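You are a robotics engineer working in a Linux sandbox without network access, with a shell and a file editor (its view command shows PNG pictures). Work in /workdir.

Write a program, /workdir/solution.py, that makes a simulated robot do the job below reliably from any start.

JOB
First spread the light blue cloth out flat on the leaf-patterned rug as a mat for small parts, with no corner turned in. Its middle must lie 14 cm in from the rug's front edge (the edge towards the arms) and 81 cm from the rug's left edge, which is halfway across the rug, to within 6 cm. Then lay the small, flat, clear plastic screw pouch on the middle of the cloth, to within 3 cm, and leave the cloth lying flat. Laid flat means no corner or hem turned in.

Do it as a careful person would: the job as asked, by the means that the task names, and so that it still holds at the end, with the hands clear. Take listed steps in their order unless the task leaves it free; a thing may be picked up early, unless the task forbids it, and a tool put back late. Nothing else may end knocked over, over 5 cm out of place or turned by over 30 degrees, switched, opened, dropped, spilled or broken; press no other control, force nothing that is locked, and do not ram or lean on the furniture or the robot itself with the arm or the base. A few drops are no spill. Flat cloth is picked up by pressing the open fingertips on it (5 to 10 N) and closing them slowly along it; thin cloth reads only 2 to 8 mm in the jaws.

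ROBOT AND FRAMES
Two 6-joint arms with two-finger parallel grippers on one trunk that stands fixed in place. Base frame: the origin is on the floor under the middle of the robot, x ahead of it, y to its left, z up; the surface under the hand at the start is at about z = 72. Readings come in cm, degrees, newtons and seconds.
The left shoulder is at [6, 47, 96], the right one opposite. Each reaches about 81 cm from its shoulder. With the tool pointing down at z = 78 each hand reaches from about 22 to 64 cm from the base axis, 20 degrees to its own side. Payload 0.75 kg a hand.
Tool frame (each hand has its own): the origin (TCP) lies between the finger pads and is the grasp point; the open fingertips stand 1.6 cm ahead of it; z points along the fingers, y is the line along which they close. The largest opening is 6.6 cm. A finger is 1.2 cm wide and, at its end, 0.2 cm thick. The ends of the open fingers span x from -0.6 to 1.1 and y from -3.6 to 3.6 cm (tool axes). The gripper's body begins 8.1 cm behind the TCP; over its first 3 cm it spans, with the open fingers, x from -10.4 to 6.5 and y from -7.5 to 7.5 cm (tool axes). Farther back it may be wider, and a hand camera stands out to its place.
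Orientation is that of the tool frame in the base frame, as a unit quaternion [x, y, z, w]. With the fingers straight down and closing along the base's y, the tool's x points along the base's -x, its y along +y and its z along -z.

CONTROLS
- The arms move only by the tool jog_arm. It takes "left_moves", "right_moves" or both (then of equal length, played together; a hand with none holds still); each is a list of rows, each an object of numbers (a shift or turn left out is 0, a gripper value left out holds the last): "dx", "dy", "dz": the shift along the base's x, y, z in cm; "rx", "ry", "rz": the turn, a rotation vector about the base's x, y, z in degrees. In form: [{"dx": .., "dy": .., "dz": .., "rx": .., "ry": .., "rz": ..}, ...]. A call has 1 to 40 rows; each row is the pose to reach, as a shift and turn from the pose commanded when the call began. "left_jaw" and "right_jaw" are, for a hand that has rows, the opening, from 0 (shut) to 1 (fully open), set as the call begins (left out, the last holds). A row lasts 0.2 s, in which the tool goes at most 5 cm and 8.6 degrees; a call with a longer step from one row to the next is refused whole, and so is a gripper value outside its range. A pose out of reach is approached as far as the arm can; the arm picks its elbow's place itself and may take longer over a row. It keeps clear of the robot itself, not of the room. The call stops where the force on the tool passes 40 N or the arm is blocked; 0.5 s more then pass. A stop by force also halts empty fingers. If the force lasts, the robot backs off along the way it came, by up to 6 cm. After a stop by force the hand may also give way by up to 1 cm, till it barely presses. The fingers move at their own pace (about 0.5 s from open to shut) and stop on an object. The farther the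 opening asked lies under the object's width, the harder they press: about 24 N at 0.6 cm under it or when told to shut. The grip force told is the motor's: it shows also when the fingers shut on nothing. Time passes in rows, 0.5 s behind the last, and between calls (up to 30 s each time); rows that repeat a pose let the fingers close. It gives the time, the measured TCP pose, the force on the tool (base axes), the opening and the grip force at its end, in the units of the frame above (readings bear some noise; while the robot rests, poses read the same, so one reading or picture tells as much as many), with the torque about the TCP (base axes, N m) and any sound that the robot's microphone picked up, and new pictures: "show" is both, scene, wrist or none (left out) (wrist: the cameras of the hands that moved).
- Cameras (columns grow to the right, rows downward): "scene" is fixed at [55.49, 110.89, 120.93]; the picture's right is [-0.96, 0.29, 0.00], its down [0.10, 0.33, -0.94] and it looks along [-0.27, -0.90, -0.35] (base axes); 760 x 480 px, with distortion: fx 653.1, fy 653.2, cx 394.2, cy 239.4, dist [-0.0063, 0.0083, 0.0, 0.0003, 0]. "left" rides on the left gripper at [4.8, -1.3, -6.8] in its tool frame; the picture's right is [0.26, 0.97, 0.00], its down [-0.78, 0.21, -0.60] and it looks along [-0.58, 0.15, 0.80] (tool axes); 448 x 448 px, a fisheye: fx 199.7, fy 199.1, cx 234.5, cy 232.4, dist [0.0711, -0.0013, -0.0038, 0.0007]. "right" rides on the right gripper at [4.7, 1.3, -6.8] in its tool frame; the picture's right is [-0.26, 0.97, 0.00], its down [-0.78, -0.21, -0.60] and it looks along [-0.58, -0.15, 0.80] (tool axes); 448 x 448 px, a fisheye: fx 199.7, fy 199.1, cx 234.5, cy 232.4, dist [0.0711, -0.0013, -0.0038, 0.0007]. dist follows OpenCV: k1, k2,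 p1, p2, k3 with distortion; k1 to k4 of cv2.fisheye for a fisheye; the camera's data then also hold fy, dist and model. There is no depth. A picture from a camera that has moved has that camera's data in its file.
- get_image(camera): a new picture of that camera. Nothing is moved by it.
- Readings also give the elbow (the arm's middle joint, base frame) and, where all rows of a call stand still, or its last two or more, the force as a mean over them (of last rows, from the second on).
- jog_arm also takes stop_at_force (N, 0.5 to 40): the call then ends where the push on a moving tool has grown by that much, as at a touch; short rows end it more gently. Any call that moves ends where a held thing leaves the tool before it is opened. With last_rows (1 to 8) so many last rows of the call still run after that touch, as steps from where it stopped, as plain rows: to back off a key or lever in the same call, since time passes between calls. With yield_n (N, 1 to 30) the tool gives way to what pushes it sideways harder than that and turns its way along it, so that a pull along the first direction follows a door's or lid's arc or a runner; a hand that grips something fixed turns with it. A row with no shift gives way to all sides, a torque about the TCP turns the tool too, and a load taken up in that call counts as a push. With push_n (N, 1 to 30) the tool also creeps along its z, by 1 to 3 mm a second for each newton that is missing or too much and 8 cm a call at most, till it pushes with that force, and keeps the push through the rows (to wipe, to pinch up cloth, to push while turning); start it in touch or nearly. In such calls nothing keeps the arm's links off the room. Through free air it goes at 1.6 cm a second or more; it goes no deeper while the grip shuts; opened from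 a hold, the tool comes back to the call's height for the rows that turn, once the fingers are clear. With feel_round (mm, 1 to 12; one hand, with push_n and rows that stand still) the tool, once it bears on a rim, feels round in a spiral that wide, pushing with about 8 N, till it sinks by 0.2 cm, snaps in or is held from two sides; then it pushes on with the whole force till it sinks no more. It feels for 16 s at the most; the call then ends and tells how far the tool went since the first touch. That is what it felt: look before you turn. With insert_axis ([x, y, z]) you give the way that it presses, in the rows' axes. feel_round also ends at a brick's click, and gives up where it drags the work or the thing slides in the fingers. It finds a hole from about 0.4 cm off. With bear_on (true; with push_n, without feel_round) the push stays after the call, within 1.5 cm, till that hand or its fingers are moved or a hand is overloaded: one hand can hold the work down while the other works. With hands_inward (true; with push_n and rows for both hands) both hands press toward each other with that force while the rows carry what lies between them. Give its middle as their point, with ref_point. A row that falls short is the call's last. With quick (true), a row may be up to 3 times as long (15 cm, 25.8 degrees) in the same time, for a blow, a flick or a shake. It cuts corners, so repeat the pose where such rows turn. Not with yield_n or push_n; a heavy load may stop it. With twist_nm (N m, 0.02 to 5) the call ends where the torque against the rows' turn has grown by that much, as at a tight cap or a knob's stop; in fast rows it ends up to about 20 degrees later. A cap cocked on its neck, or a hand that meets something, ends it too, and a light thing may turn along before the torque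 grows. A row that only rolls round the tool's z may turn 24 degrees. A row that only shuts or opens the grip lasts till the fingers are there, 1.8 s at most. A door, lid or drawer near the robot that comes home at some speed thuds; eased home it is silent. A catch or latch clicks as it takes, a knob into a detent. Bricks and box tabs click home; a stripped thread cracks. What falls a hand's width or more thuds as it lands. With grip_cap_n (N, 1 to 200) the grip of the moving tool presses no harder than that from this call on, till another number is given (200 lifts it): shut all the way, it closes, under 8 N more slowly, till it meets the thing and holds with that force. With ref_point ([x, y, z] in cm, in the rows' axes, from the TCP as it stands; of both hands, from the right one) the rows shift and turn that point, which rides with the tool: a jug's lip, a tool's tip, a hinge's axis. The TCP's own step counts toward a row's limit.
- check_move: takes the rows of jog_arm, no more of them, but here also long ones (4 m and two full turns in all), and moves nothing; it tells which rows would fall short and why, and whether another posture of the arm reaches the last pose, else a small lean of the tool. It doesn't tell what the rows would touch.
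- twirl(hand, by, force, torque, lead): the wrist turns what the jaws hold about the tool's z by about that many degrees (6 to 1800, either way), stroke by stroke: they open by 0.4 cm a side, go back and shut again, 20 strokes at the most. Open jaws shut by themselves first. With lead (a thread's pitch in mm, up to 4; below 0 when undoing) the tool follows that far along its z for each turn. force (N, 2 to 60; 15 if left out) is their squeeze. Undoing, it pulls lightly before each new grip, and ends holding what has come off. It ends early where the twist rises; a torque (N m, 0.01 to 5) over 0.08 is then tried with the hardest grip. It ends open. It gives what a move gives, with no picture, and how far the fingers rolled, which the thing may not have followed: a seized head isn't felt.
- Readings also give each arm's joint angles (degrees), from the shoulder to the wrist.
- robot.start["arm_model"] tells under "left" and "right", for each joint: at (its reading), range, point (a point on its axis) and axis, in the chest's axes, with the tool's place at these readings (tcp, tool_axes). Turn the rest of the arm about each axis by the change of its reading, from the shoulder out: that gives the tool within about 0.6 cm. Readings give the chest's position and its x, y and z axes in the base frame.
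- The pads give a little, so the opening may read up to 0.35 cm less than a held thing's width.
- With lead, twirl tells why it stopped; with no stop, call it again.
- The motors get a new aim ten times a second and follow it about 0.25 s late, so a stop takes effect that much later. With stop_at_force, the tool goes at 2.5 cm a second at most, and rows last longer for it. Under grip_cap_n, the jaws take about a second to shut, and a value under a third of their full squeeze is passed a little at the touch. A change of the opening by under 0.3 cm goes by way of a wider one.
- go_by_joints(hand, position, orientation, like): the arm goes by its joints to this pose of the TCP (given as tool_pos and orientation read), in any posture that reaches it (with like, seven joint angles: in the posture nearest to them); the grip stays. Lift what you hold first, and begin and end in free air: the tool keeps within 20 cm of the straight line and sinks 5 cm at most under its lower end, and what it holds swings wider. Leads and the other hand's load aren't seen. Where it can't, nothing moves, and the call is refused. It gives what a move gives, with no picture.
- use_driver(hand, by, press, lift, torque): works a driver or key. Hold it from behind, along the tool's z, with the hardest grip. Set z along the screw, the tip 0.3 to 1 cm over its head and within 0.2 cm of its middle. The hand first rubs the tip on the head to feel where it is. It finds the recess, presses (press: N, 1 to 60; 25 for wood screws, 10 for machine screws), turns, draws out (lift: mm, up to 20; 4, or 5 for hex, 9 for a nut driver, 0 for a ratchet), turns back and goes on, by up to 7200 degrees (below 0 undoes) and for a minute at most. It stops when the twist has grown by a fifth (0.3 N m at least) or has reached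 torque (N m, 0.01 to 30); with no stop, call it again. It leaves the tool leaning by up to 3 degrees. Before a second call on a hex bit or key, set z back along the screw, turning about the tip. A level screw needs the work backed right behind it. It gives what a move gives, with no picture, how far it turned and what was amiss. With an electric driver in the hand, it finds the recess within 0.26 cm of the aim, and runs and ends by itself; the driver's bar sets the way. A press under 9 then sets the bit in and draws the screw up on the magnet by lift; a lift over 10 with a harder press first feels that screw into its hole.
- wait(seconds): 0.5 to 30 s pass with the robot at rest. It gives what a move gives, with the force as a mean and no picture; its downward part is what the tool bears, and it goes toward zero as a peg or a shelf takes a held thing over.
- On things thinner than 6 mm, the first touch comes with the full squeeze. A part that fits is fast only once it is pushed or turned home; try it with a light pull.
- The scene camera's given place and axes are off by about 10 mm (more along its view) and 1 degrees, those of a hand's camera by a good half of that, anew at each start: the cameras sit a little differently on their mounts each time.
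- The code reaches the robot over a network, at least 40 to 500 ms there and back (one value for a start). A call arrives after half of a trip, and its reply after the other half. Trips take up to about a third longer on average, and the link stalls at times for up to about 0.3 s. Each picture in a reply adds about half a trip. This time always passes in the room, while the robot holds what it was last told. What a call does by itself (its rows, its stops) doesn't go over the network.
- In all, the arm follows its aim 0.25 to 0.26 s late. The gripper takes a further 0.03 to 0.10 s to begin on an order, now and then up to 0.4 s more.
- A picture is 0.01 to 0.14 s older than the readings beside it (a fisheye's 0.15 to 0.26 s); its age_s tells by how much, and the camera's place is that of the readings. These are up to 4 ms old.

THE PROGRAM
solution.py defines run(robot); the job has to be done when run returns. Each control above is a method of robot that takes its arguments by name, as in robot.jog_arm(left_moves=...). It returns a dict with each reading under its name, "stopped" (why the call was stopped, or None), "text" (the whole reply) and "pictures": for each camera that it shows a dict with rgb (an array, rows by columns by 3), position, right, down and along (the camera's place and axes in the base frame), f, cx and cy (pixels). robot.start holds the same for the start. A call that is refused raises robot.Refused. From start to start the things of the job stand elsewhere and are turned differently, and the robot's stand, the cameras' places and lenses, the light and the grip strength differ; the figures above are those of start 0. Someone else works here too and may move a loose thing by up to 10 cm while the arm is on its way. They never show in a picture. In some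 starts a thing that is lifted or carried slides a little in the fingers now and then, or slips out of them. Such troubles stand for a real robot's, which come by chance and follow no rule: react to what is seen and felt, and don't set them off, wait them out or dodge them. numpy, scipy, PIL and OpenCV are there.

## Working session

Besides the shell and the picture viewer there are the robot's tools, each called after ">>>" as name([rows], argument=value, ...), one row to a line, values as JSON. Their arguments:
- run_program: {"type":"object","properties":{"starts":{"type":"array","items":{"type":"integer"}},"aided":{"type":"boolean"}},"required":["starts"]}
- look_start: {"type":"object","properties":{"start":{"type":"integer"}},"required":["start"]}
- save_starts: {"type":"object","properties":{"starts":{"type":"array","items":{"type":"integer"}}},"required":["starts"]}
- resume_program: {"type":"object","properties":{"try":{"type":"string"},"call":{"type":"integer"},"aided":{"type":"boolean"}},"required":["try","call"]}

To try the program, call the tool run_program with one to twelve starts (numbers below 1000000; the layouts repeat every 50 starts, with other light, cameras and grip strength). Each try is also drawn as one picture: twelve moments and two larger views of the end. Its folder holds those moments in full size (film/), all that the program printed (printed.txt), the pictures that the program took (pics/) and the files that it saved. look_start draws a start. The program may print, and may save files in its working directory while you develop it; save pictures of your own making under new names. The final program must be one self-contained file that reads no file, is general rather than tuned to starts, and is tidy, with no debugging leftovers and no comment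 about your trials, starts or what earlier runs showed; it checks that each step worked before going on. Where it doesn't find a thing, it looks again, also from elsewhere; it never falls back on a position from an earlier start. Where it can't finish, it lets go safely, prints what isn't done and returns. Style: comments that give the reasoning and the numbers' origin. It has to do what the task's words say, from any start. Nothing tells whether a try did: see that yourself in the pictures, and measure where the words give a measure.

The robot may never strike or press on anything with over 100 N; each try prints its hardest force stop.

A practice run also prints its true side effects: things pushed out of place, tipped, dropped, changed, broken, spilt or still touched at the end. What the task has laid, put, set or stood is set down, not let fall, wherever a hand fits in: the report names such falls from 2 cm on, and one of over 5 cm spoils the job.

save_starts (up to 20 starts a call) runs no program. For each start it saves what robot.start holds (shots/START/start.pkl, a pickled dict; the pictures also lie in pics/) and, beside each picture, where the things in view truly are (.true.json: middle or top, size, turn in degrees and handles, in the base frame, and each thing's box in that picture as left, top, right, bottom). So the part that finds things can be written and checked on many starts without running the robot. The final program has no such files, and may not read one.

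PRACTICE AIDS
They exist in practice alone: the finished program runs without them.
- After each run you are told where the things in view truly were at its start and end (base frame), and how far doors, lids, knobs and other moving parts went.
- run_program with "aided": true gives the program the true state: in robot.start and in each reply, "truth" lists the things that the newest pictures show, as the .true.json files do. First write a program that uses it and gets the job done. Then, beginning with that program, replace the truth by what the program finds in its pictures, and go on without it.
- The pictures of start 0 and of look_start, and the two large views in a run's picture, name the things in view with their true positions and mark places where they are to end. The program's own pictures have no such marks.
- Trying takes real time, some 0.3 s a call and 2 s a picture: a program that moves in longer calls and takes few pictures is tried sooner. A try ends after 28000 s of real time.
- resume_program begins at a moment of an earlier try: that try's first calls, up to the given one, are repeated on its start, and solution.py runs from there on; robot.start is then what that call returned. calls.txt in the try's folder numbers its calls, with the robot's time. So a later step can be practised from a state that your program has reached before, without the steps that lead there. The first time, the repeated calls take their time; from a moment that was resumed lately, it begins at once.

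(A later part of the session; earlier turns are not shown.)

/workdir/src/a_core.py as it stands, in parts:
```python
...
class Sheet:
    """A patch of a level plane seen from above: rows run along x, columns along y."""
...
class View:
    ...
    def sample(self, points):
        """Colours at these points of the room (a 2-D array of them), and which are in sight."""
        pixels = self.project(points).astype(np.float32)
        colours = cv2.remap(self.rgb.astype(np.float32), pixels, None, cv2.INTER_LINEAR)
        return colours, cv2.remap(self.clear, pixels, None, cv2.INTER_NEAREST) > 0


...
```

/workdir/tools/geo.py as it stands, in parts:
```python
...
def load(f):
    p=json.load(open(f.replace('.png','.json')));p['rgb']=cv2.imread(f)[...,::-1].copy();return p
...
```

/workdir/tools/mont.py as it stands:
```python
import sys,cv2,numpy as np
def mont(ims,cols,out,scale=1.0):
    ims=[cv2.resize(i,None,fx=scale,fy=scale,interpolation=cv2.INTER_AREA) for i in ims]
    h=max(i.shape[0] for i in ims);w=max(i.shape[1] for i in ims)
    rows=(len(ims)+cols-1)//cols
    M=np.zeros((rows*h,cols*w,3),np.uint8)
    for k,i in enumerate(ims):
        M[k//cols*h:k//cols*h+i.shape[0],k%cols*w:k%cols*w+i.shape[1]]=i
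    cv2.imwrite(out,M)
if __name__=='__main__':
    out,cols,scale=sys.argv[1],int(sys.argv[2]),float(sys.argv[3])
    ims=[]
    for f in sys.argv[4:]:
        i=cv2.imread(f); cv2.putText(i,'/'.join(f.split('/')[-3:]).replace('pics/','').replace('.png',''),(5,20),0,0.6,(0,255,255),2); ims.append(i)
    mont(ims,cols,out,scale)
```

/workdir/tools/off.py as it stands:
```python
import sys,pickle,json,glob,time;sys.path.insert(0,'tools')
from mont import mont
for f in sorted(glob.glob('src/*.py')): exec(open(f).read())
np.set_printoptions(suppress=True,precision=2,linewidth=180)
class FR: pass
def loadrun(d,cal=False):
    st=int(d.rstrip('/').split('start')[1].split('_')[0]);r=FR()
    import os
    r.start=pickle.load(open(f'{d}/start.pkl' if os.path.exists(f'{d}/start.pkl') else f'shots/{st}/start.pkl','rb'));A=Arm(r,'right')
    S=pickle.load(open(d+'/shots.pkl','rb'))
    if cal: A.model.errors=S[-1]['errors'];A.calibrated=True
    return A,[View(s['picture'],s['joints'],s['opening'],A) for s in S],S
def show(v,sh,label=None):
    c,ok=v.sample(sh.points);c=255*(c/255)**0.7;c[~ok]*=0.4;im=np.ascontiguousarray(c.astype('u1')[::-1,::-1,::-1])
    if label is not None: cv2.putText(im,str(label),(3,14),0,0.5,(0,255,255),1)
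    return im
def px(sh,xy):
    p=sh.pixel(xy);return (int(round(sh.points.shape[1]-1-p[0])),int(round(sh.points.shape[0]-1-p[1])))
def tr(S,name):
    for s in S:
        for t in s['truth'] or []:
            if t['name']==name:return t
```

```bash
cd /workdir && for s in 13 2 24; do echo == $s; cut -c1-300 runs/009_start$s/log.txt | grep -v "shot " | awk '/^cal/{f=1} f||/TEXT/' | head -60; done
```

```text
== 13
    TEXT ['right hand out of reach, approached as far as the arm can: row 8 (row 8: the arm is stretched; short by 0.4 cm and 1.0 degrees)']
    TEXT ['right hand out of reach, approached as far as the arm can: row 13 (row 13: the arm is stretched; short by 0.9 cm and 1.0 degrees)']
cal 2 10 0.12655504149406024 [-0.   -0.01  0.52  2.42 -0.88  3.95 -0.37  0.26 -0.    0.    0.36  0.01 -0.04  0.12  0.56 -0.55 -0.38]
cal 2 12 0.1136166511684873 [-0.    0.02  0.58  2.41 -0.85  3.95 -0.22  0.11 -0.    0.    0.39  0.05  0.02  0.13  0.55 -0.54 -0.38]
ends None None
goal [ 68.45 -30.19]
      TRUE cloth [42.2, -18.2, 72.1] top 72.2 sides [14.6 14.7 14.7 14.7] z [72.1 72.1 72.1 72.2]
    t=46 n=6 tips=[ 44.05 -23.11  86.16] lean=0.9 roll=-0.9 yaw=-24.2 lag=[-2.17 -5.81 -1.84] F=[-3.6 -4.1 -6.6] w=6.59  
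      TRUE cloth [42.2, -18.2, 72.1] top 72.2 sides [14.6 14.7 14.7 14.7] z [72.1 72.1 72.1 72.2]
SEEN False [ 41.6  -17.67] 217.9 [14.33 14.37 14.33 14.47]
    t=50 n=8 tips=[ 45.91 -28.45  74.69] lean=38.8 roll=14.8 yaw=-50.0 lag=[-1.78 -5.54 -0.38] F=[3.6 0.6 4.4] w=2.52 {'jaw': 2.5} 
    t=53 n=9 tips=[ 45.76 -28.75  72.95] lean=39.9 roll=14.2 yaw=-49.4 lag=[0. 0. 0.] F=[-0.5  3.1 -0.3] w=2.93  stopped in row 8 (right hand): the force on the tool passed its limit at 40 N (the readings are from after the stop); the commanded pose is now the measured one
    TEXT ['stops so far: 1, the hardest at 40 N']
    t=55 n=2 tips=[ 45.68 -28.85  72.88] lean=39.7 roll=14.0 yaw=-49.6 lag=[-0.07 -0.1  -0.07] F=[ 0.5  2.6 -0.5] w=1.44 {'jaw': 1.5} 
    TEXT ['stops so far: 1, the hardest at 40 N']
    t=56 n=2 tips=[ 45.73 -28.77  72.89] lean=39.8 roll=14.4 yaw=-49.6 lag=[-0.03 -0.02 -0.06] F=[2.5 3.6 0. ] w=0.7 {'jaw': 0.7} 
    TEXT ['stops so far: 1, the hardest at 40 N']
    t=58 n=2 tips=[ 45.69 -28.79  72.86] lean=39.7 roll=14.3 yaw=-49.8 lag=[-0.07 -0.05 -0.09] F=[ 2.1  2.5 -2.8] w=0.0 {'jaw': 0} 
    TEXT ['stops so far: 1, the hardest at 40 N']
      TRUE cloth [42.2, -18.2, 72.1] top 72.2 sides [14.6 14.7 14.7 14.7] z [72.1 72.1 72.1 72.2]
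    t=62 n=17 tips=[ 48.04 -23.32  74.57] lean=37.6 roll=0.7 yaw=-31.1 lag=[ 0.02 -0.14  0.23] F=[ -8.3 -11.    4.9] w=0.0  
    TEXT ['stops so far: 1, the hardest at 40 N']
plan [ 73.12 -34.87] -38.092312924585286 18.400298823334047
    t=65 n=7 tips=[ 50.84 -23.42  75.16] lean=36.8 roll=-1.6 yaw=-22.4 lag=[-0.72 -0.5  -1.78] F=[-0.2  1.1 -8.4] w=0.0  
    TEXT ['stops so far: 1, the hardest at 40 N']
      TRUE cloth [42.2, -18.2, 72.1] top 72.2 sides [14.6 14.7 14.7 14.7] z [72.1 72.1 72.1 72.2]
    t=69 n=13 tips=[ 60.43 -23.36  76.83] lean=37.0 roll=0.5 yaw=-10.3 lag=[-0.19 -0.   -0.11] F=[-13.5  -7.1   5.9] w=0.0  
    TEXT ['stops so far: 1, the hardest at 40 N']
      TRUE cloth [42.2, -18.2, 72.1] top 72.2 sides [14.6 14.7 14.7 14.7] z [72.1 72.1 72.1 72.2]
    t=73 n=13 tips=[ 67.67 -28.15  75.55] lean=37.3 roll=0.9 yaw=-15.0 lag=[-0.19  0.25 -0.19] F=[-16.4  -7.1   4.9] w=0.0  
    TEXT ['stops so far: 1, the hardest at 40 N']
      TRUE cloth [42.2, -18.2, 72.1] top 72.2 sides [14.6 14.7 14.7 14.7] z [72.1 72.1 72.1 72.2]
    t=77 n=12 tips=[ 72.93 -34.55  73.8 ] lean=37.0 roll=0.5 yaw=-22.0 lag=[-0.18  0.29 -0.34] F=[-25.9  -8.1   6. ] w=0.0  
    TEXT ['stops so far: 1, the hardest at 40 N']
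      TRUE cloth [42.2, -18.2, 72.1] top 72.2 sides [14.6 14.7 14.7 14.7] z [72.1 72.1 72.1 72.2]
    t=80 n=6 tips=[ 73.26 -34.66  72.81] lean=37.1 roll=0.6 yaw=-22.2 lag=[-0.09  0.35  0.18] F=[-26.8  -6.4  10.5] w=0.0  
    TEXT ['stops so far: 1, the hardest at 40 N']
      TRUE cloth [42.2, -18.2, 72.1] top 72.2 sides [14.6 14.7 14.7 14.7] z [72.1 72.1 72.1 72.2]
    t=83 n=2 tips=[ 73.36 -34.4   72.81] lean=37.4 roll=1.1 yaw=-21.9 lag=[0.   0.6  0.17] F=[-5.1  0.4  8.2] w=1.41 {'jaw': 1.4} 
    TEXT ['stops so far: 1, the hardest at 40 N']
    t=84 n=2 tips=[ 73.41 -34.19  72.87] lean=37.7 roll=1.2 yaw=-21.8 lag=[0.04 0.81 0.22] F=[-7.1 -0.2  6.4] w=2.77 {'jaw': 2.8} 
    TEXT ['stops so far: 1, the hardest at 40 N']
      TRUE cloth [42.2, -18.2, 72.1] top 72.2 sides [14.6 14.7 14.7 14.7] z [72.1 72.1 72.1 72.2]
    t=86 n=3 tips=[ 73.48 -34.69  73.01] lean=37.1 roll=0.5 yaw=-22.2 lag=[-0.17  0.32 -0.33] F=[-27.2  -8.3   6.9] w=2.79  
    TEXT ['stops so far: 1, the hardest at 40 N']
      TRUE cloth [42.2, -18.2, 72.1] top 72.2 sides [14.6 14.7 14.7 14.7] z [72.1 72.1 72.1 72.2]
    t=89 n=3 tips=[ 73.82 -34.61  73.64] lean=37.3 roll=0.5 yaw=-22.0 lag=[-0.13  0.41 -0.3 ] F=[-28.2  -9.1   6.6] w=2.79  
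    TEXT ['stops so far: 1, the hardest at 40 N']
      TRUE cloth [42.2, -18.2, 72.1] top 72.2 sides [14.6 14.7 14.7 14.7] z [72.1 72.1 72.1 72.2]
    t=91 n=3 tips=[ 73.74 -34.75  73.59] lean=37.0 roll=0.3 yaw=-22.1 lag=[-0.29  0.28 -1.04] F=[-2.9 -0.8  0.1] w=2.79  
    TEXT ['stops so far: 1, the hardest at 40 N']
      TRUE cloth [42.2, -18.2, 72.1] top 72.2 sides [14.6 14.7 14.7 14.7] z [72.1 72.1 72.1 72.2]
    t=93 n=3 tips=[ 73.08 -34.99  72.81] lean=35.8 roll=-0.6 yaw=-22.1 lag=[-0.71  0.04 -2.71] F=[30.  10.1 -9.5] w=2.84  
    TEXT ['stops so far: 1, the hardest at 40 N']
      TRUE cloth [42.2, -18.2, 72.1] top 72.2 sides [14.6 14.7 14.7 14.7] z [72.1 72.1 72.1 72.2]
    t=97 n=11 tips=[ 64.8  -35.27  77.63] lean=35.5 roll=-0.8 yaw=-22.4 lag=[-0.49 -0.23 -2.3 ] F=[19.7  6.2 -8.1] w=2.84  
    TEXT ['stops so far: 1, the hardest at 40 N']
    t=99 n=6 tips=[ 63.13 -29.93  88.02] lean=17.1 roll=0.2 yaw=-0.2 lag=[-0.24  0.26 -1.98] F=[-6.6 -1.1 -6.9] w=6.59 {'jaw': 6.6} 
    TEXT ['stops so far: 1, the hardest at 40 N']
      TRUE cloth [42.2, -18.2, 72.1] top 72.2 sides [14.6 14.7 14.7 14.7] z [72.1 72.1 72.1 72.2]
== 2
    TEXT ['right hand out of reach, approached as far as the arm can: row 11 (row 11: the arm is stretched; short by 2.0 cm and 7.0 degrees)']
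cal 2 14 0.15696485815916897 [-0.    0.05  0.56  5.24 -0.85  0.94 -0.36  0.17  0.    0.    0.39 -0.46 -0.45 -0.29  0.27  0.17 -0.53]
cal 2 19 0.1535194636243497 [-0.01 -0.22  0.66  5.26 -0.89  0.92 -0.43  0.28  0.   -0.    0.17 -0.45 -0.47 -0.31  0.27  0.18 -0.54]
ends 47.631604004486064 -116.25427289827684
goal [ 63.36 -32.38]
      TRUE cloth [37.2, -23.2, 72.1] top 72.2 sides [14.6 14.7 14.7 14.7] z [72.1 72.1 72.1 72.2]
    t=45 n=6 tips=[ 40.17 -24.5   86.42] lean=1.4 roll=-1.0 yaw=-7.5 lag=[-0.66 -2.42 -1.58] F=[-0.5 -1.  -8.7] w=6.62  
      TRUE cloth [37.2, -23.2, 72.1] top 72.2 sides [14.6 14.7 14.7 14.7] z [72.1 72.1 72.1 72.2]
SEEN True [ 36.44 -21.99] 214.2 [14.15 14.17 14.24 14.38]
    t=48 n=7 tips=[ 42.37 -29.12  75.36] lean=38.7 roll=4.8 yaw=-35.7 lag=[-0.12 -2.06  0.32] F=[2.2 0.1 5. ] w=2.53 {'jaw': 2.5} 
    t=50 n=9 tips=[ 41.97 -29.44  72.43] lean=39.2 roll=4.2 yaw=-35.8 lag=[-0.51 -2.32  0.55] F=[-13.2  -6.9  19.3] w=2.6  
    t=52 n=2 tips=[ 42.05 -29.44  72.4 ] lean=39.3 roll=4.2 yaw=-35.7 lag=[-0.43 -2.31  0.52] F=[-9.  -5.  14.9] w=1.58 {'jaw': 1.5} 
    t=55 n=2 tips=[ 42.3  -29.21  72.42] lean=39.5 roll=4.8 yaw=-35.6 lag=[-0.2  -2.09  0.55] F=[-3.4 -4.   7. ] w=0.64 {'jaw': 0.7} 
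    t=56 n=2 tips=[ 42.35 -29.16  72.43] lean=39.6 roll=5.0 yaw=-35.6 lag=[-0.15 -2.04  0.55] F=[-3.  -1.  10.8] w=0.13 {'jaw': 0} 
      TRUE cloth [37.8, -23.7, 72.1] top 73.3 sides [13.4 14.7 14.7 14.8] z [72.1 72.1 72.1 72.2]
    t=59 n=7 tips=[ 42.12 -29.68  73.3 ] lean=38.4 roll=3.0 yaw=-35.4 lag=[-0.71 -2.22 -1.11] F=[  6.3   7.1 -11.9] w=0.12  
plan [ 69.11 -34.75] -18.535955479561707 19.585863498578227
    t=61 n=9 tips=[ 45.35 -30.99  76.93] lean=38.2 roll=2.0 yaw=-33.7 lag=[-1.06 -2.67 -1.57] F=[-2.8 -0.5 -8.5] w=0.12  
      TRUE cloth [40.6, -26.7, 73.0] top 77.2 sides [12.  14.5 14.6 14.8] z [75.3 72.1 72.1 72.2]
    t=66 n=14 tips=[ 55.12 -33.11  78.32] lean=38.8 roll=3.9 yaw=-30.7 lag=[-0.68 -2.14 -0.15] F=[-12.2  -4.9   5.1] w=0.12  
      TRUE cloth [49.1, -31.7, 73.5] top 78.5 sides [10.3 14.4 14.5 14.7] z [76.2 72.5 72.1 72.4]
    t=69 n=10 tips=[ 61.65 -34.93  76.51] lean=38.6 roll=3.9 yaw=-27.8 lag=[-0.81 -2.04 -0.3 ] F=[-14.4  -3.9   5.7] w=0.12  
      TRUE cloth [54.4, -33.6, 73.1] top 76.6 sides [11.7 14.6 14.6 14.7] z [74.4 72.5 72.1 72.6]
    t=72 n=11 tips=[ 68.35 -36.7   73.71] lean=38.5 roll=4.2 yaw=-27.4 lag=[-0.78 -1.89 -0.47] F=[-20.4  -5.4   6.7] w=0.12  
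      TRUE cloth [60.4, -35.5, 72.6] top 73.8 sides [13.3 14.7 14.8 14.8] z [72.8 72.5 72.5 72.6]
    t=75 n=4 tips=[ 68.69 -36.83  73.03] lean=38.5 roll=4.1 yaw=-27.4 lag=[-0.73 -1.91 -0.44] F=[-18.2  -4.6   7.6] w=0.12  
      TRUE cloth [60.6, -35.6, 72.6] top 73.5 sides [13.4 14.8 14.7 14.8] z [72.5 72.5 72.5 72.6]
    t=77 n=2 tips=[ 68.72 -36.84  73.03] lean=38.5 roll=4.1 yaw=-27.4 lag=[-0.7  -1.93 -0.44] F=[-10.5  -2.2   7.7] w=1.42 {'jaw': 1.4} 
    t=78 n=2 tips=[ 68.74 -36.83  73.01] lean=38.3 roll=4.3 yaw=-27.3 lag=[-0.69 -1.93 -0.47] F=[-14.9  -2.5   6.7] w=2.82 {'jaw': 2.8} 
      TRUE cloth [60.7, -35.4, 72.5] top 73.0 sides [14.1 14.7 14.6 14.8] z [72.5 72.5 72.5 72.6]
    t=80 n=2 tips=[ 69.03 -36.77  73.04] lean=38.3 roll=4.5 yaw=-27.4 lag=[-0.7  -1.87 -0.35] F=[-19.5  -5.5   7.8] w=2.82  
      TRUE cloth [60.7, -35.4, 72.5] top 73.0 sides [14.1 14.7 14.6 14.8] z [72.5 72.5 72.5 72.6]
    t=82 n=3 tips=[ 69.27 -36.93  73.32] lean=38.3 roll=4.4 yaw=-27.6 lag=[-0.74 -2.   -0.66] F=[-19.   -6.2   7.6] w=2.82  
      TRUE cloth [60.7, -35.4, 72.5] top 73.0 sides [14.1 14.7 14.6 14.8] z [72.5 72.5 72.5 72.6]
    t=84 n=3 tips=[ 69.19 -36.92  73.35] lean=37.8 roll=3.9 yaw=-27.6 lag=[-0.91 -2.   -1.33] F=[-15.3  -4.8   2.6] w=2.82  
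      TRUE cloth [60.7, -35.4, 72.5] top 73.0 sides [14.1 14.7 14.6 14.8] z [72.5 72.5 72.5 72.6]
    t=86 n=3 tips=[ 69.01 -36.95  73.19] lean=37.5 roll=3.7 yaw=-27.5 lag=[-0.88 -2.04 -2.38] F=[17.2  5.3 -8.8] w=2.82  
      TRUE cloth [60.7, -35.4, 72.5] top 73.0 sides [14.1 14.7 14.6 14.8] z [72.5 72.5 72.5 72.6]
    t=89 n=11 tips=[ 60.51 -37.47  77.82] lean=37.1 roll=2.6 yaw=-28.3 lag=[-0.86 -2.57 -2.15] F=[17.1  5.5 -8.6] w=2.82  
    t=91 n=6 tips=[ 57.52 -34.29  87.97] lean=18.5 roll=2.0 yaw=-6.5 lag=[-0.84 -1.9  -2.05] F=[-3.6 -1.1 -8.1] w=6.59 {'jaw': 6.6} 
      TRUE cloth [60.6, -35.5, 72.5] top 73.1 sides [14.2 14.8 14.6 14.7] z [72.5 72.5 72.5 72.6]
SEEN True [ 60.12 -33.64] 220.8 [14.1  14.37 14.34 14.56]
== 24
cal 2 14 0.17119067813511984 [ 0.    0.05  0.13  0.03 -2.51 -3.58 -0.12  0.43  0.   -0.    0.11 -0.25  0.51  0.16 -0.43 -0.31 -1.26]
cal 2 17 0.1424225418730488 [ 0.    0.2   0.08  0.05 -2.63 -3.69 -0.21  0.49 -0.    0.    0.21 -0.23  0.56  0.18 -0.44 -0.3  -1.26]
ends 41.116097839105976 -120.87788007160444
goal [ 59.74 -39.33]
      TRUE cloth [32.2, -28.2, 72.1] top 72.2 sides [14.6 14.7 14.7 14.7] z [72.1 72.1 72.1 72.2]
    t=40 n=6 tips=[ 37.01 -28.67  86.95] lean=1.8 roll=-1.0 yaw=0.2 lag=[-0.49 -0.24 -1.03] F=[-1.2 -0.3 -9.3] w=6.62  
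      TRUE cloth [32.2, -28.2, 72.1] top 72.2 sides [14.6 14.7 14.7 14.7] z [72.1 72.1 72.1 72.2]
SEEN True [ 32.96 -28.35] 208.8 [13.92 14.04 14.01 14.25]
    t=42 n=8 tips=[ 38.99 -33.36  75.32] lean=38.3 roll=0.5 yaw=-31.7 lag=[0.23 0.15 0.32] F=[3.5 1.7 5.1] w=2.49 {'jaw': 2.5} 
    t=45 n=9 tips=[ 38.81 -33.79  72.66] lean=39.2 roll=-0.1 yaw=-31.3 lag=[ 0.03 -0.26  0.81] F=[-8.3 -7.  20.4] w=2.52  
    t=46 n=2 tips=[ 38.87 -33.68  72.67] lean=39.1 roll=0.1 yaw=-31.6 lag=[ 0.09 -0.15  0.82] F=[-7.8 -8.1 16.7] w=1.41 {'jaw': 1.5} 
    t=48 n=2 tips=[ 38.9  -33.65  72.67] lean=39.0 roll=0.2 yaw=-31.6 lag=[ 0.12 -0.12  0.82] F=[-5.3 -4.8 16.8] w=0.62 {'jaw': 0.7} 
    t=49 n=2 tips=[ 38.92 -33.62  72.66] lean=39.0 roll=0.2 yaw=-31.6 lag=[ 0.14 -0.1   0.82] F=[-5.7 -5.6 16.9] w=0.23 {'jaw': 0} 
      TRUE cloth [32.7, -28.6, 72.2] top 73.5 sides [13.2 13.9 14.7 14.8] z [73.5 72.1 72.1 72.2]
    t=51 n=7 tips=[ 38.69 -34.09  73.63] lean=38.1 roll=-1.1 yaw=-31.5 lag=[-0.4 -0.2 -0.7] F=[  7.2   8.5 -12.9] w=0.22  
plan [ 64.65 -43.27] -32.41803057593678 18.75957422640829
    t=53 n=8 tips=[ 42.   -33.99  77.35] lean=37.6 roll=-1.6 yaw=-22.0 lag=[-0.69 -0.43 -1.06] F=[-2.   0.8 -9.7] w=0.22  
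      TRUE cloth [35.7, -30.3, 73.3] top 78.2 sides [13.2 13.5 14.7 14.7] z [78.2 72.1 72.1 72.2]
    t=56 n=13 tips=[ 51.1  -34.18  78.37] lean=38.0 roll=-0.0 yaw=-10.2 lag=[-0.62 -0.15 -0.05] F=[-12.3  -3.5   6.8] w=0.22  
      TRUE cloth [44.2, -32.8, 73.7] top 79.2 sides [12.7 13.7 14.8 14.5] z [79.2 72.5 72.1 72.3]
    t=60 n=12 tips=[ 58.56 -37.98  76.47] lean=37.7 roll=-0.5 yaw=-14.7 lag=[-0.6  -0.03 -0.3 ] F=[-13.5  -4.    5.7] w=0.22  
      TRUE cloth [51.2, -35.3, 73.3] top 77.4 sides [13.1 13.8 14.7 14.7] z [77.4 72.5 72.1 72.6]
    t=62 n=11 tips=[ 64.08 -43.16  73.76] lean=38.0 roll=-0.1 yaw=-21.3 lag=[-0.54  0.08 -0.36] F=[-16.5  -3.2   6.7] w=0.22  
      TRUE cloth [57.0, -38.9, 72.7] top 74.7 sides [13.6 13.8 14.7 14.7] z [74.7 72.5 72.5 72.6]
    t=64 n=4 tips=[ 64.42 -43.45  73.11] lean=37.8 roll=-0.3 yaw=-21.8 lag=[-0.46 -0.04 -0.31] F=[-16.4  -2.9   7.6] w=0.22  
      TRUE cloth [57.4, -39.2, 72.6] top 74.0 sides [13.5 13.8 14.7 14.8] z [74.  72.5 72.5 72.6]
    t=65 n=2 tips=[ 64.51 -43.47  73.13] lean=38.0 roll=-0.2 yaw=-21.8 lag=[-0.37 -0.06 -0.29] F=[-9.6 -2.1  6.1] w=1.41 {'jaw': 1.4} 
    t=66 n=2 tips=[ 64.4  -43.42  73.06] lean=37.6 roll=-0.2 yaw=-21.7 lag=[-0.48 -0.01 -0.36] F=[-16.1  -2.    7.2] w=2.76 {'jaw': 2.8} 
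      TRUE cloth [57.3, -39.3, 72.6] top 73.8 sides [14.  14.2 14.7 14.8] z [73.8 72.5 72.5 72.6]
    t=67 n=2 tips=[ 64.6  -43.38  72.99] lean=37.8 roll=-0.1 yaw=-21.7 lag=[-0.58  0.03 -0.33] F=[-16.7  -2.6   8.4] w=2.77  
      TRUE cloth [57.4, -39.3, 72.6] top 73.8 sides [14.  14.3 14.7 14.8] z [73.8 72.5 72.5 72.6]
    t=69 n=3 tips=[ 64.82 -43.34  73.18] lean=37.4 roll=-0.3 yaw=-21.5 lag=[-0.66  0.07 -0.73] F=[-14.4  -2.9   3.9] w=2.76  
      TRUE cloth [57.4, -39.3, 72.6] top 73.8 sides [14.  14.3 14.7 14.8] z [73.8 72.5 72.5 72.6]
    t=70 n=3 tips=[ 64.73 -43.4   73.15] lean=37.0 roll=-0.6 yaw=-21.6 lag=[-0.82  0.01 -1.46] F=[-9.5 -1.9 -0.3] w=2.76  
      TRUE cloth [57.4, -39.3, 72.6] top 73.8 sides [14.  14.3 14.7 14.8] z [73.8 72.5 72.5 72.6]
    t=71 n=3 tips=[ 64.52 -43.47  73.07] lean=36.5 roll=-0.9 yaw=-21.7 lag=[-0.82 -0.06 -2.42] F=[ 14.1   2.7 -10.7] w=2.76  
      TRUE cloth [57.4, -39.3, 72.6] top 73.8 sides [14.  14.3 14.7 14.8] z [73.8 72.5 72.5 72.6]
    t=74 n=11 tips=[ 56.34 -43.56  78.31] lean=36.6 roll=-1.1 yaw=-21.9 lag=[-0.51 -0.12 -1.59] F=[ 15.1   2.4 -10. ] w=2.76  
    t=76 n=6 tips=[ 54.12 -39.15  88.02] lean=17.8 roll=-0.1 yaw=-0.1 lag=[-0.56  0.18 -1.94] F=[-1.4  1.6 -9.8] w=6.57 {'jaw': 6.6} 
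      TRUE cloth [57.4, -39.3, 72.6] top 73.8 sides [14.  14.3 14.7 14.8] z [73.8 72.5 72.5 72.6]
SEEN True [ 57.85 -39.25] 205.3 [14.24 14.24 13.99 14.48]
```

```bash
cd /workdir && ls runs/009_start33 runs/009_start33/film runs/009_start33/pics | head -60; cat > tools/t10.py <<'E'
exec(open('tools/off.py').read())
ims=[]
for st in (33,2,24):
    A,V,S=loadrun(f'runs/009_start{st}',True)
    for k in (11,13,15,17,-2,-1):
        ims.append(cv2.cvtColor(V[k].rgb,cv2.COLOR_RGB2BGR))
mont(ims,6,'view/a.png',0.7)
E
python3 tools/t10.py
```

```text
runs/009_start33:
calls.txt
film
film.png
log.txt
pics
printed.txt
shots.pkl
solution.py
start.pkl

runs/009_start33/film:
00_0s.png
01_6s.png
02_19s.png
03_28s.png
04_33s.png
05_38s.png
06_51s.png
07_59s.png
08_64s.png
09_65s.png
10_79s.png
11_81s.png

runs/009_start33/pics:
000_left.json
000_left.png
000_right.json
000_right.png
000_scene.json
000_scene.png
004_right.json
004_right.png
006_right.json
006_right.png
009_right.json
009_right.png
011_right.json
011_right.png
014_right.json
014_right.png
016_right.json
016_right.png
019_right.json
019_right.png
021_right.json
021_right.png
024_right.json
024_right.png
025_right.json
025_right.png
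028_right.json
028_right.png
036_right.json
036_right.png
039_right.json
039_right.png
042_right.json
042_right.png
```

View /workdir/view/a.png

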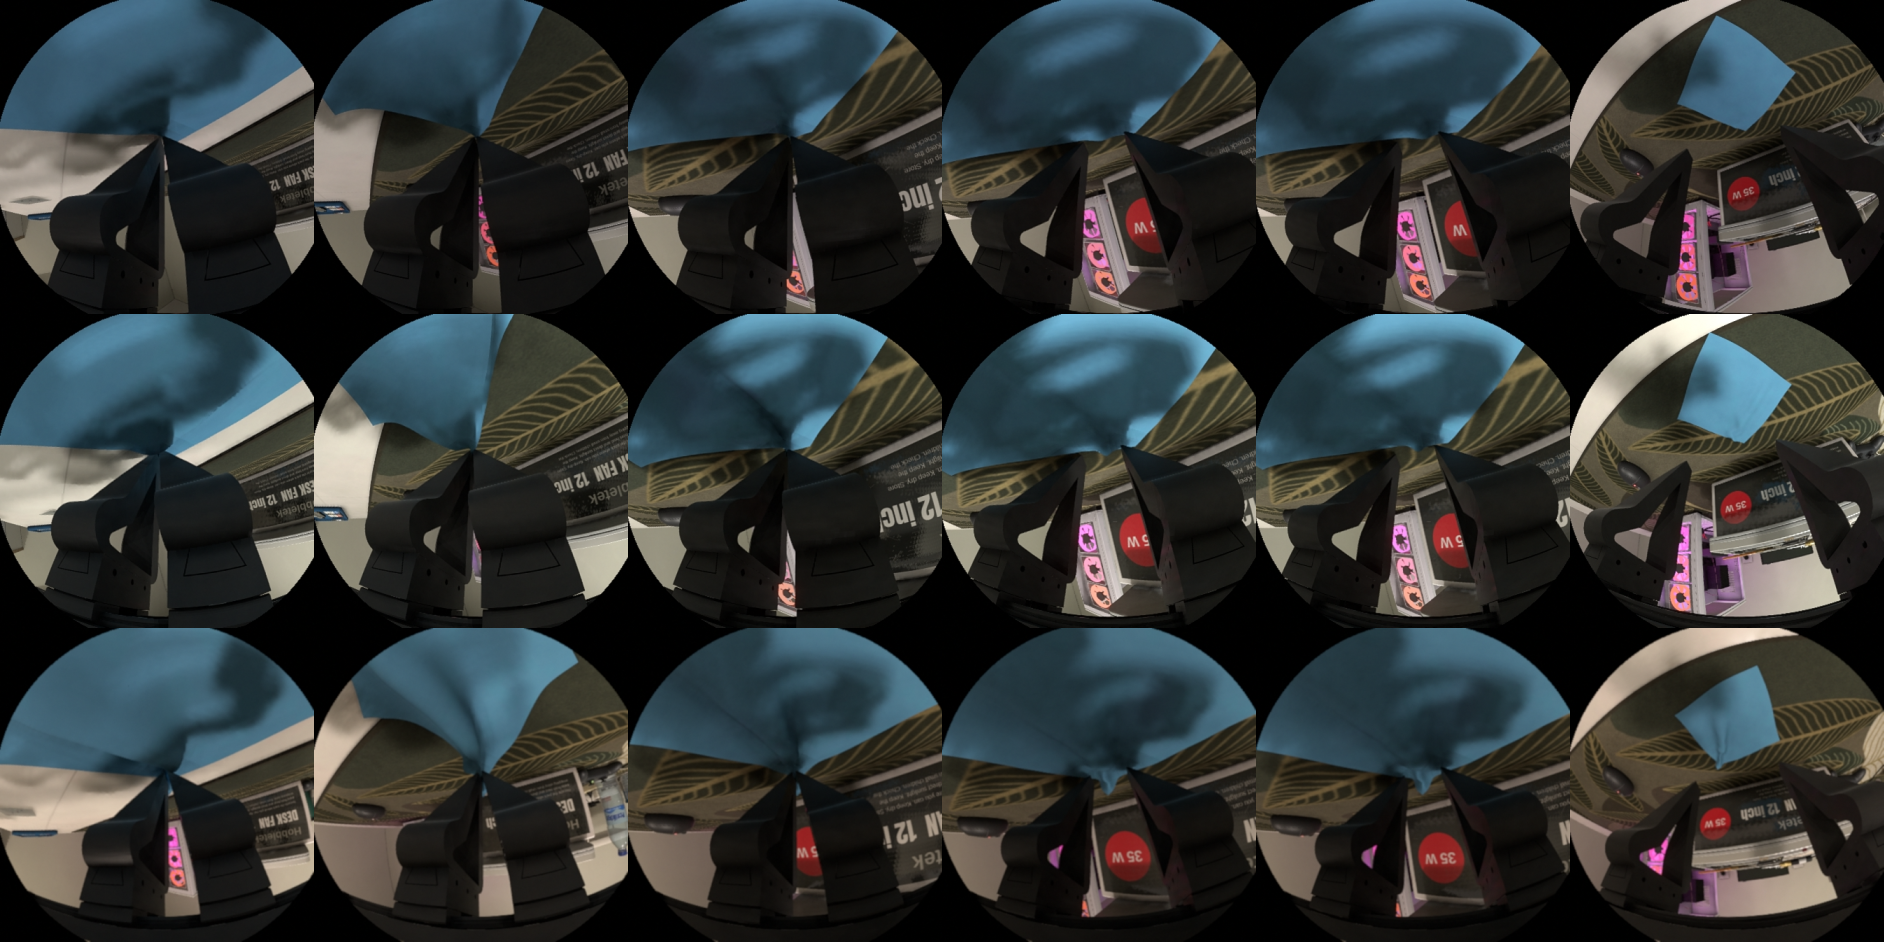

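```bash
cd /workdir && cat > tools/t11.py <<'E'
import json,glob,numpy as np
rows=[]
for s in range(40):
    T={}
    for f in glob.glob(f'shots/{s}/**/*.true.json',recursive=True):
        d=json.load(open(f))
        for t in (d if isinstance(d,list) else d.get('things',[])): T[t['name']]=t
    if s==0: print(json.dumps(T.get('screw bag')),json.dumps(T.get('microfibre cloth')),list(T))
    c=np.array(T['microfibre cloth']['centre'][:2]);b=T.get('screw bag')
    if b:
        p=np.array(b['centre'][:2]);rows.append((s,*c,*p,*(p-c+[42.2,-23.2]),b.get('yaw',b.get('turn'))))
    else: print(s,'none')
for r in rows: print(r[0],np.round(r[1:-1],1),r[-1])
E
python3 tools/t11.py
```

```text
{"name": "screw bag", "centre": [50.8, -50.7, 72.2], "size": [5.6, 4.8, 0.5], "yaw": 98.0, "tilt": 0, "foot_top_z": [72.0, 72.5], "box": [12, 154, 35, 182]} {"name": "microfibre cloth", "centre": [42.2, -23.2, 72.1], "corners": [[49.8, -30.1, 72.1], [48.7, -15.4, 72.1], [34.0, -16.2, 72.1], [35.2, -30.9, 72.2]], "top_z": 72.2, "box": [67, 107, 142, 192]} ['microfibre cloth', 'rug front', 'screw bag']
0 [ 42.2 -23.2  50.8 -50.7  50.8 -50.7] 98.0
1 [ 42.2 -18.2  29.5 -55.   29.5 -60. ] 67.0
2 [ 37.2 -23.2  36.1 -54.9  41.1 -54.9] -31.0
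3 [ 32.1 -28.2  37.9 -67.2  48.  -62.2] 112.0
4 [ 42.2 -23.2  46.8 -56.7  46.8 -56.7] -50.0
5 [ 37.1 -28.2  25.8 -51.2  30.9 -46.2] 104.0
6 [ 37.2 -18.2  32.6 -36.5  37.6 -41.5] 167.0
7 [ 37.2 -23.2  44.1 -40.8  49.1 -40.8] 113.0
8 [ 37.1 -28.2  35.8 -48.7  40.9 -43.7] -134.0
9 [ 37.2 -28.2  42.6 -60.2  47.6 -55.2] 97.0
10 [ 37.2 -18.2  33.6 -57.   38.6 -62. ] -33.0
11 [ 37.2 -23.2  33.2 -59.5  38.2 -59.5] 153.0
12 [ 37.1 -28.2  40.3 -43.9  45.4 -38.9] 47.0
13 [ 42.2 -18.2  51.  -58.4  51.  -63.4] -171.0
14 [ 37.2 -23.2  38.3 -44.   43.3 -44. ] 110.0
15 [ 37.2 -18.2  36.4 -61.5  41.4 -66.5] 79.0
16 [ 42.2 -28.2  35.7 -48.3  35.7 -43.3] -148.0
17 [ 37.2 -23.2  32.  -67.2  37.  -67.2] -51.0
18 [ 37.2 -18.2  44.9 -59.5  49.9 -64.5] 75.0
19 [ 37.2 -18.2  46.1 -38.5  51.1 -43.5] 174.0
20 [ 37.2 -28.2  36.9 -64.1  41.9 -59.1] -122.0
21 [ 42.1 -28.2  41.2 -48.6  41.3 -43.6] 20.0
22 [ 37.2 -28.2  36.9 -43.9  41.9 -38.9] -127.0
23 [ 32.2 -28.2  25.5 -54.8  35.5 -49.8] -114.0
24 [ 32.2 -28.2  26.6 -50.7  36.6 -45.7] -86.0
25 [ 37.2 -23.2  40.1 -44.2  45.1 -44.2] -6.0
26 [ 32.2 -28.2  25.7 -49.8  35.7 -44.8] -20.0
27 [ 37.2 -23.2  33.8 -48.   38.8 -48. ] 84.0
28 [ 37.2 -18.2  46.6 -42.9  51.6 -47.9] -57.0
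29 [ 37.2 -23.2  38.8 -49.3  43.8 -49.3] -49.0
30 [ 37.1 -28.2  29.2 -52.9  34.3 -47.9] 153.0
31 [ 37.2 -23.2  40.  -49.8  45.  -49.8] -80.0
32 [ 42.2 -18.2  40.5 -49.2  40.5 -54.2] 73.0
33 [ 37.2 -23.2  31.5 -51.9  36.5 -51.9] -146.0
34 [ 37.2 -23.2  34.2 -40.2  39.2 -40.2] -30.0
35 [ 37.2 -18.2  37.6 -37.1  42.6 -42.1] 80.0
36 [ 37.2 -23.2  39.2 -43.4  44.2 -43.4] -46.0
37 [ 37.2 -23.2  26.9 -63.   31.9 -63. ] -24.0
38 [ 37.2 -18.2  27.1 -48.4  32.1 -53.4] -133.0
39 [ 42.2 -23.2  48.  -59.8  48.  -59.8] -174.0
```

```bash
cd /workdir && cat > tools/t12.py <<'E'
exec(open('tools/off.py').read())
ims=[]
for d in ('009_start33','009_start2','009_start24','008_start13','007_start28','006_start7'):
    A,V,S=loadrun('runs/'+d,True)
    b=np.array(tr(S,'screw bag')['centre'])
    sh=Sheet(b[:2]-8,b[:2]+8,72.3,0.07)
    ds=sorted(range(len(V)),key=lambda k:np.linalg.norm(V[k].place-b)+100*(not V[k].sample(b[None,None])[1][0,0]))
    for k in ds[:3]+[0]:
        ims.append(show(V[k],sh,f'{d[4:]} v{k} d{np.linalg.norm(V[k].place-b):.0f}'))
mont(ims,8,'view/a.png',1)
E
python3 tools/t12.py
```

```text
Traceback (most recent call last):
  File "/workdir/tools/t12.py", line 4, in <module>
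    A,V,S=loadrun('runs/'+d,True)
          ~~~~~~~^^^^^^^^^^^^^^^^
  File "<string>", line 10, in loadrun
FileNotFoundError: [Errno 2] No such file or directory: 'runs/008_start13/shots.pkl'
```

View /workdir/view/a.png

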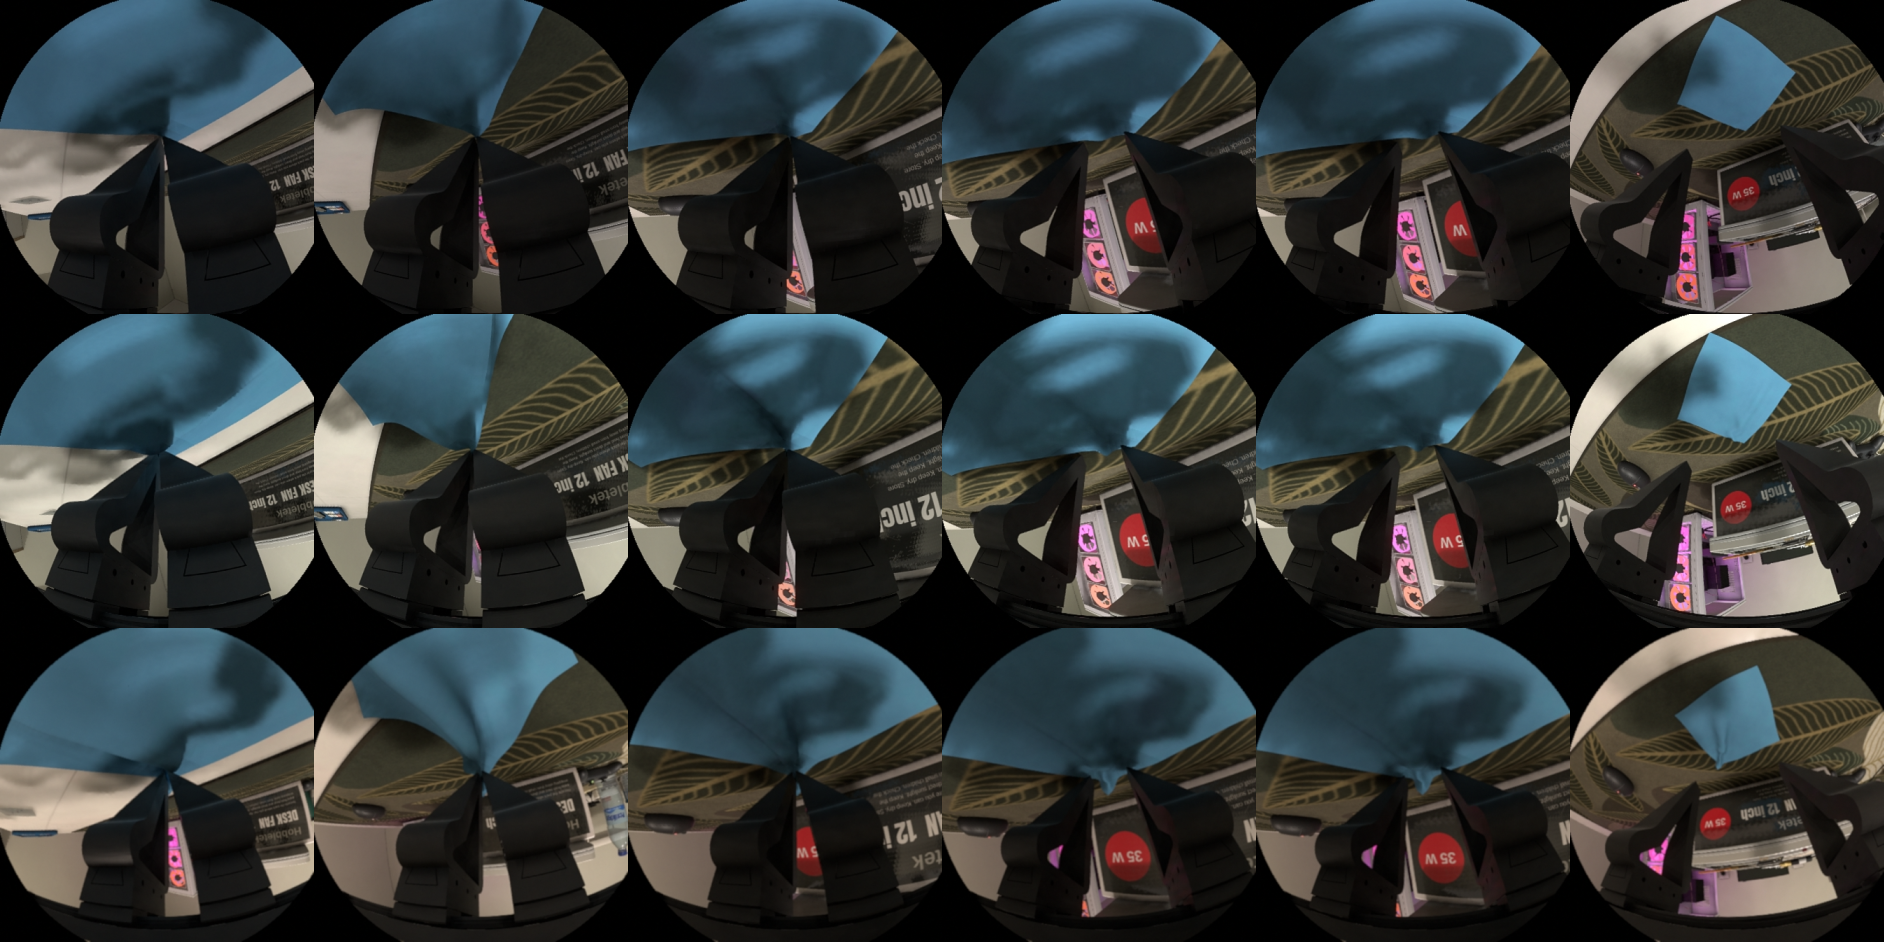

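```bash
cd /workdir && sed -i "s/008_start13/007_start13/" tools/t12.py && python3 tools/t12.py
```

```text
Traceback (most recent call last):
  File "/workdir/tools/t12.py", line 4, in <module>
    A,V,S=loadrun('runs/'+d,True)
          ~~~~~~~^^^^^^^^^^^^^^^^
  File "<string>", line 10, in loadrun
FileNotFoundError: [Errno 2] No such file or directory: 'runs/007_start13/shots.pkl'
```

View /workdir/view/a.png

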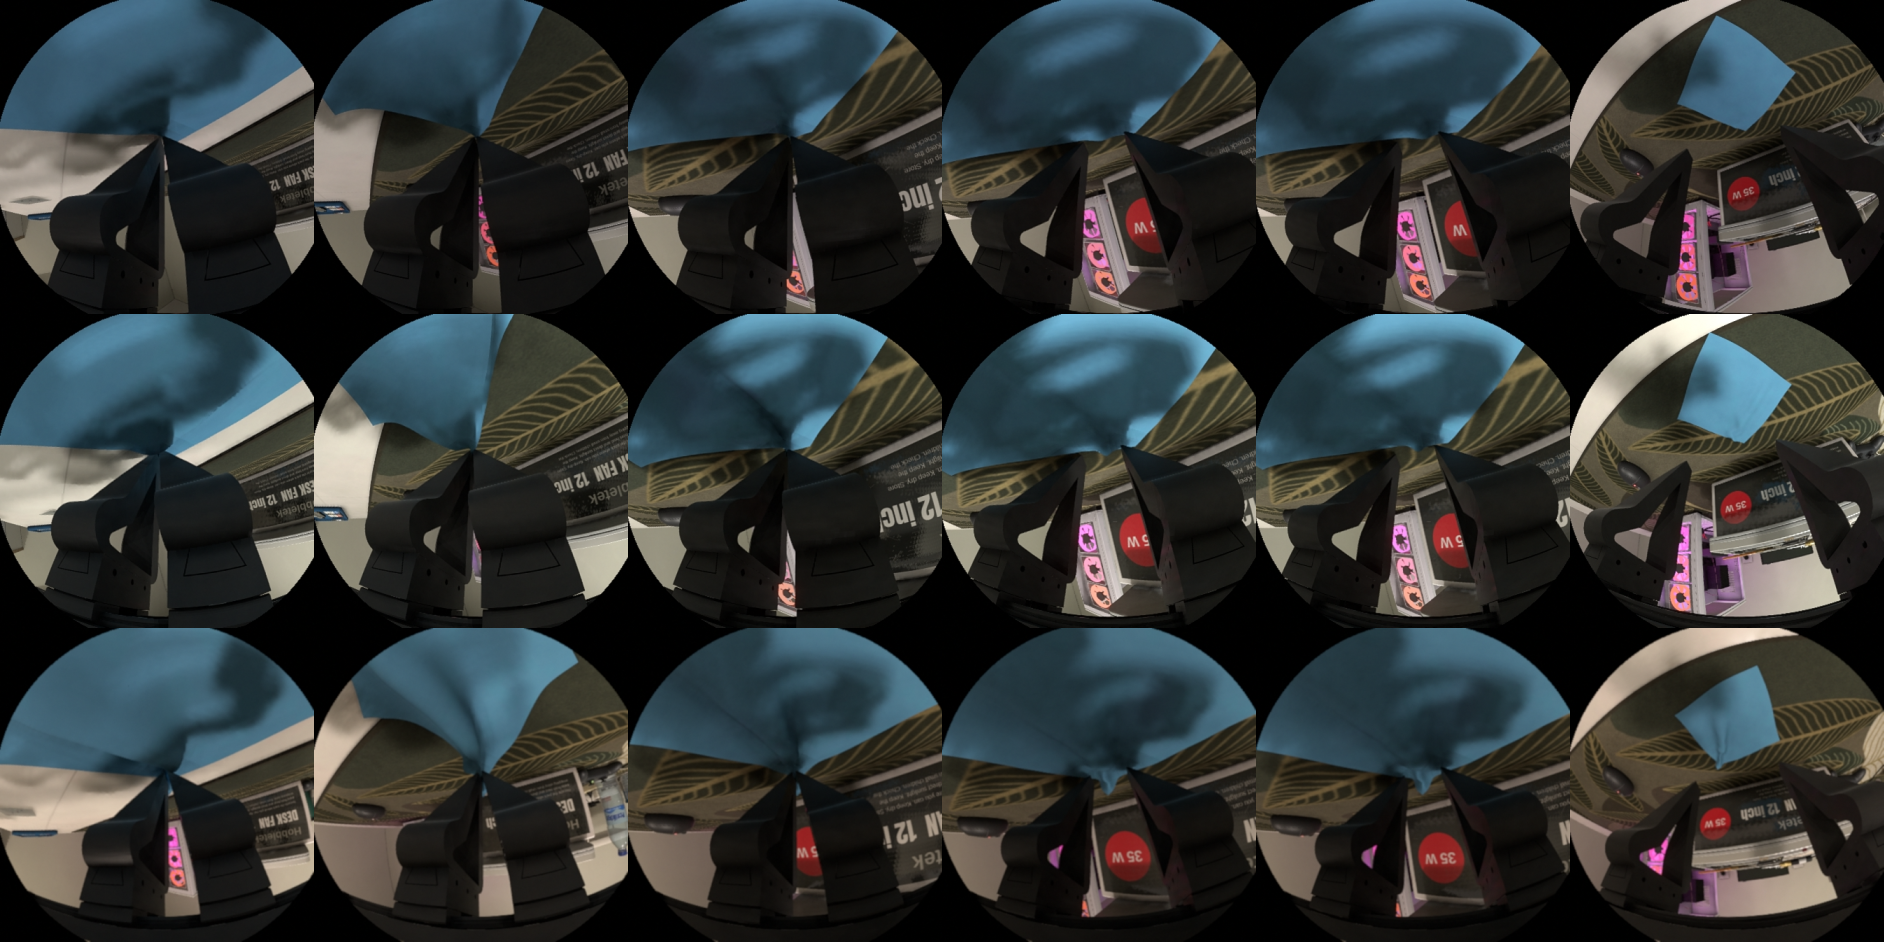

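```bash
cd /workdir && ls runs/*/shots.pkl; sed -i "s/007_start13/008_start2/; s/007_start28/007_start33/; s/006_start7/008_start33/" tools/t12.py && python3 tools/t12.py && echo ok
```

```text
runs/005_start13/shots.pkl
runs/005_start28/shots.pkl
runs/005_start33/shots.pkl
runs/006_start24/shots.pkl
runs/006_start28/shots.pkl
runs/006_start33/shots.pkl
runs/006_start7/shots.pkl
runs/007_start28/shots.pkl
runs/007_start33/shots.pkl
runs/008_start2/shots.pkl
runs/008_start33/shots.pkl
runs/009_start2/shots.pkl
runs/009_start24/shots.pkl
runs/009_start33/shots.pkl
ok
```

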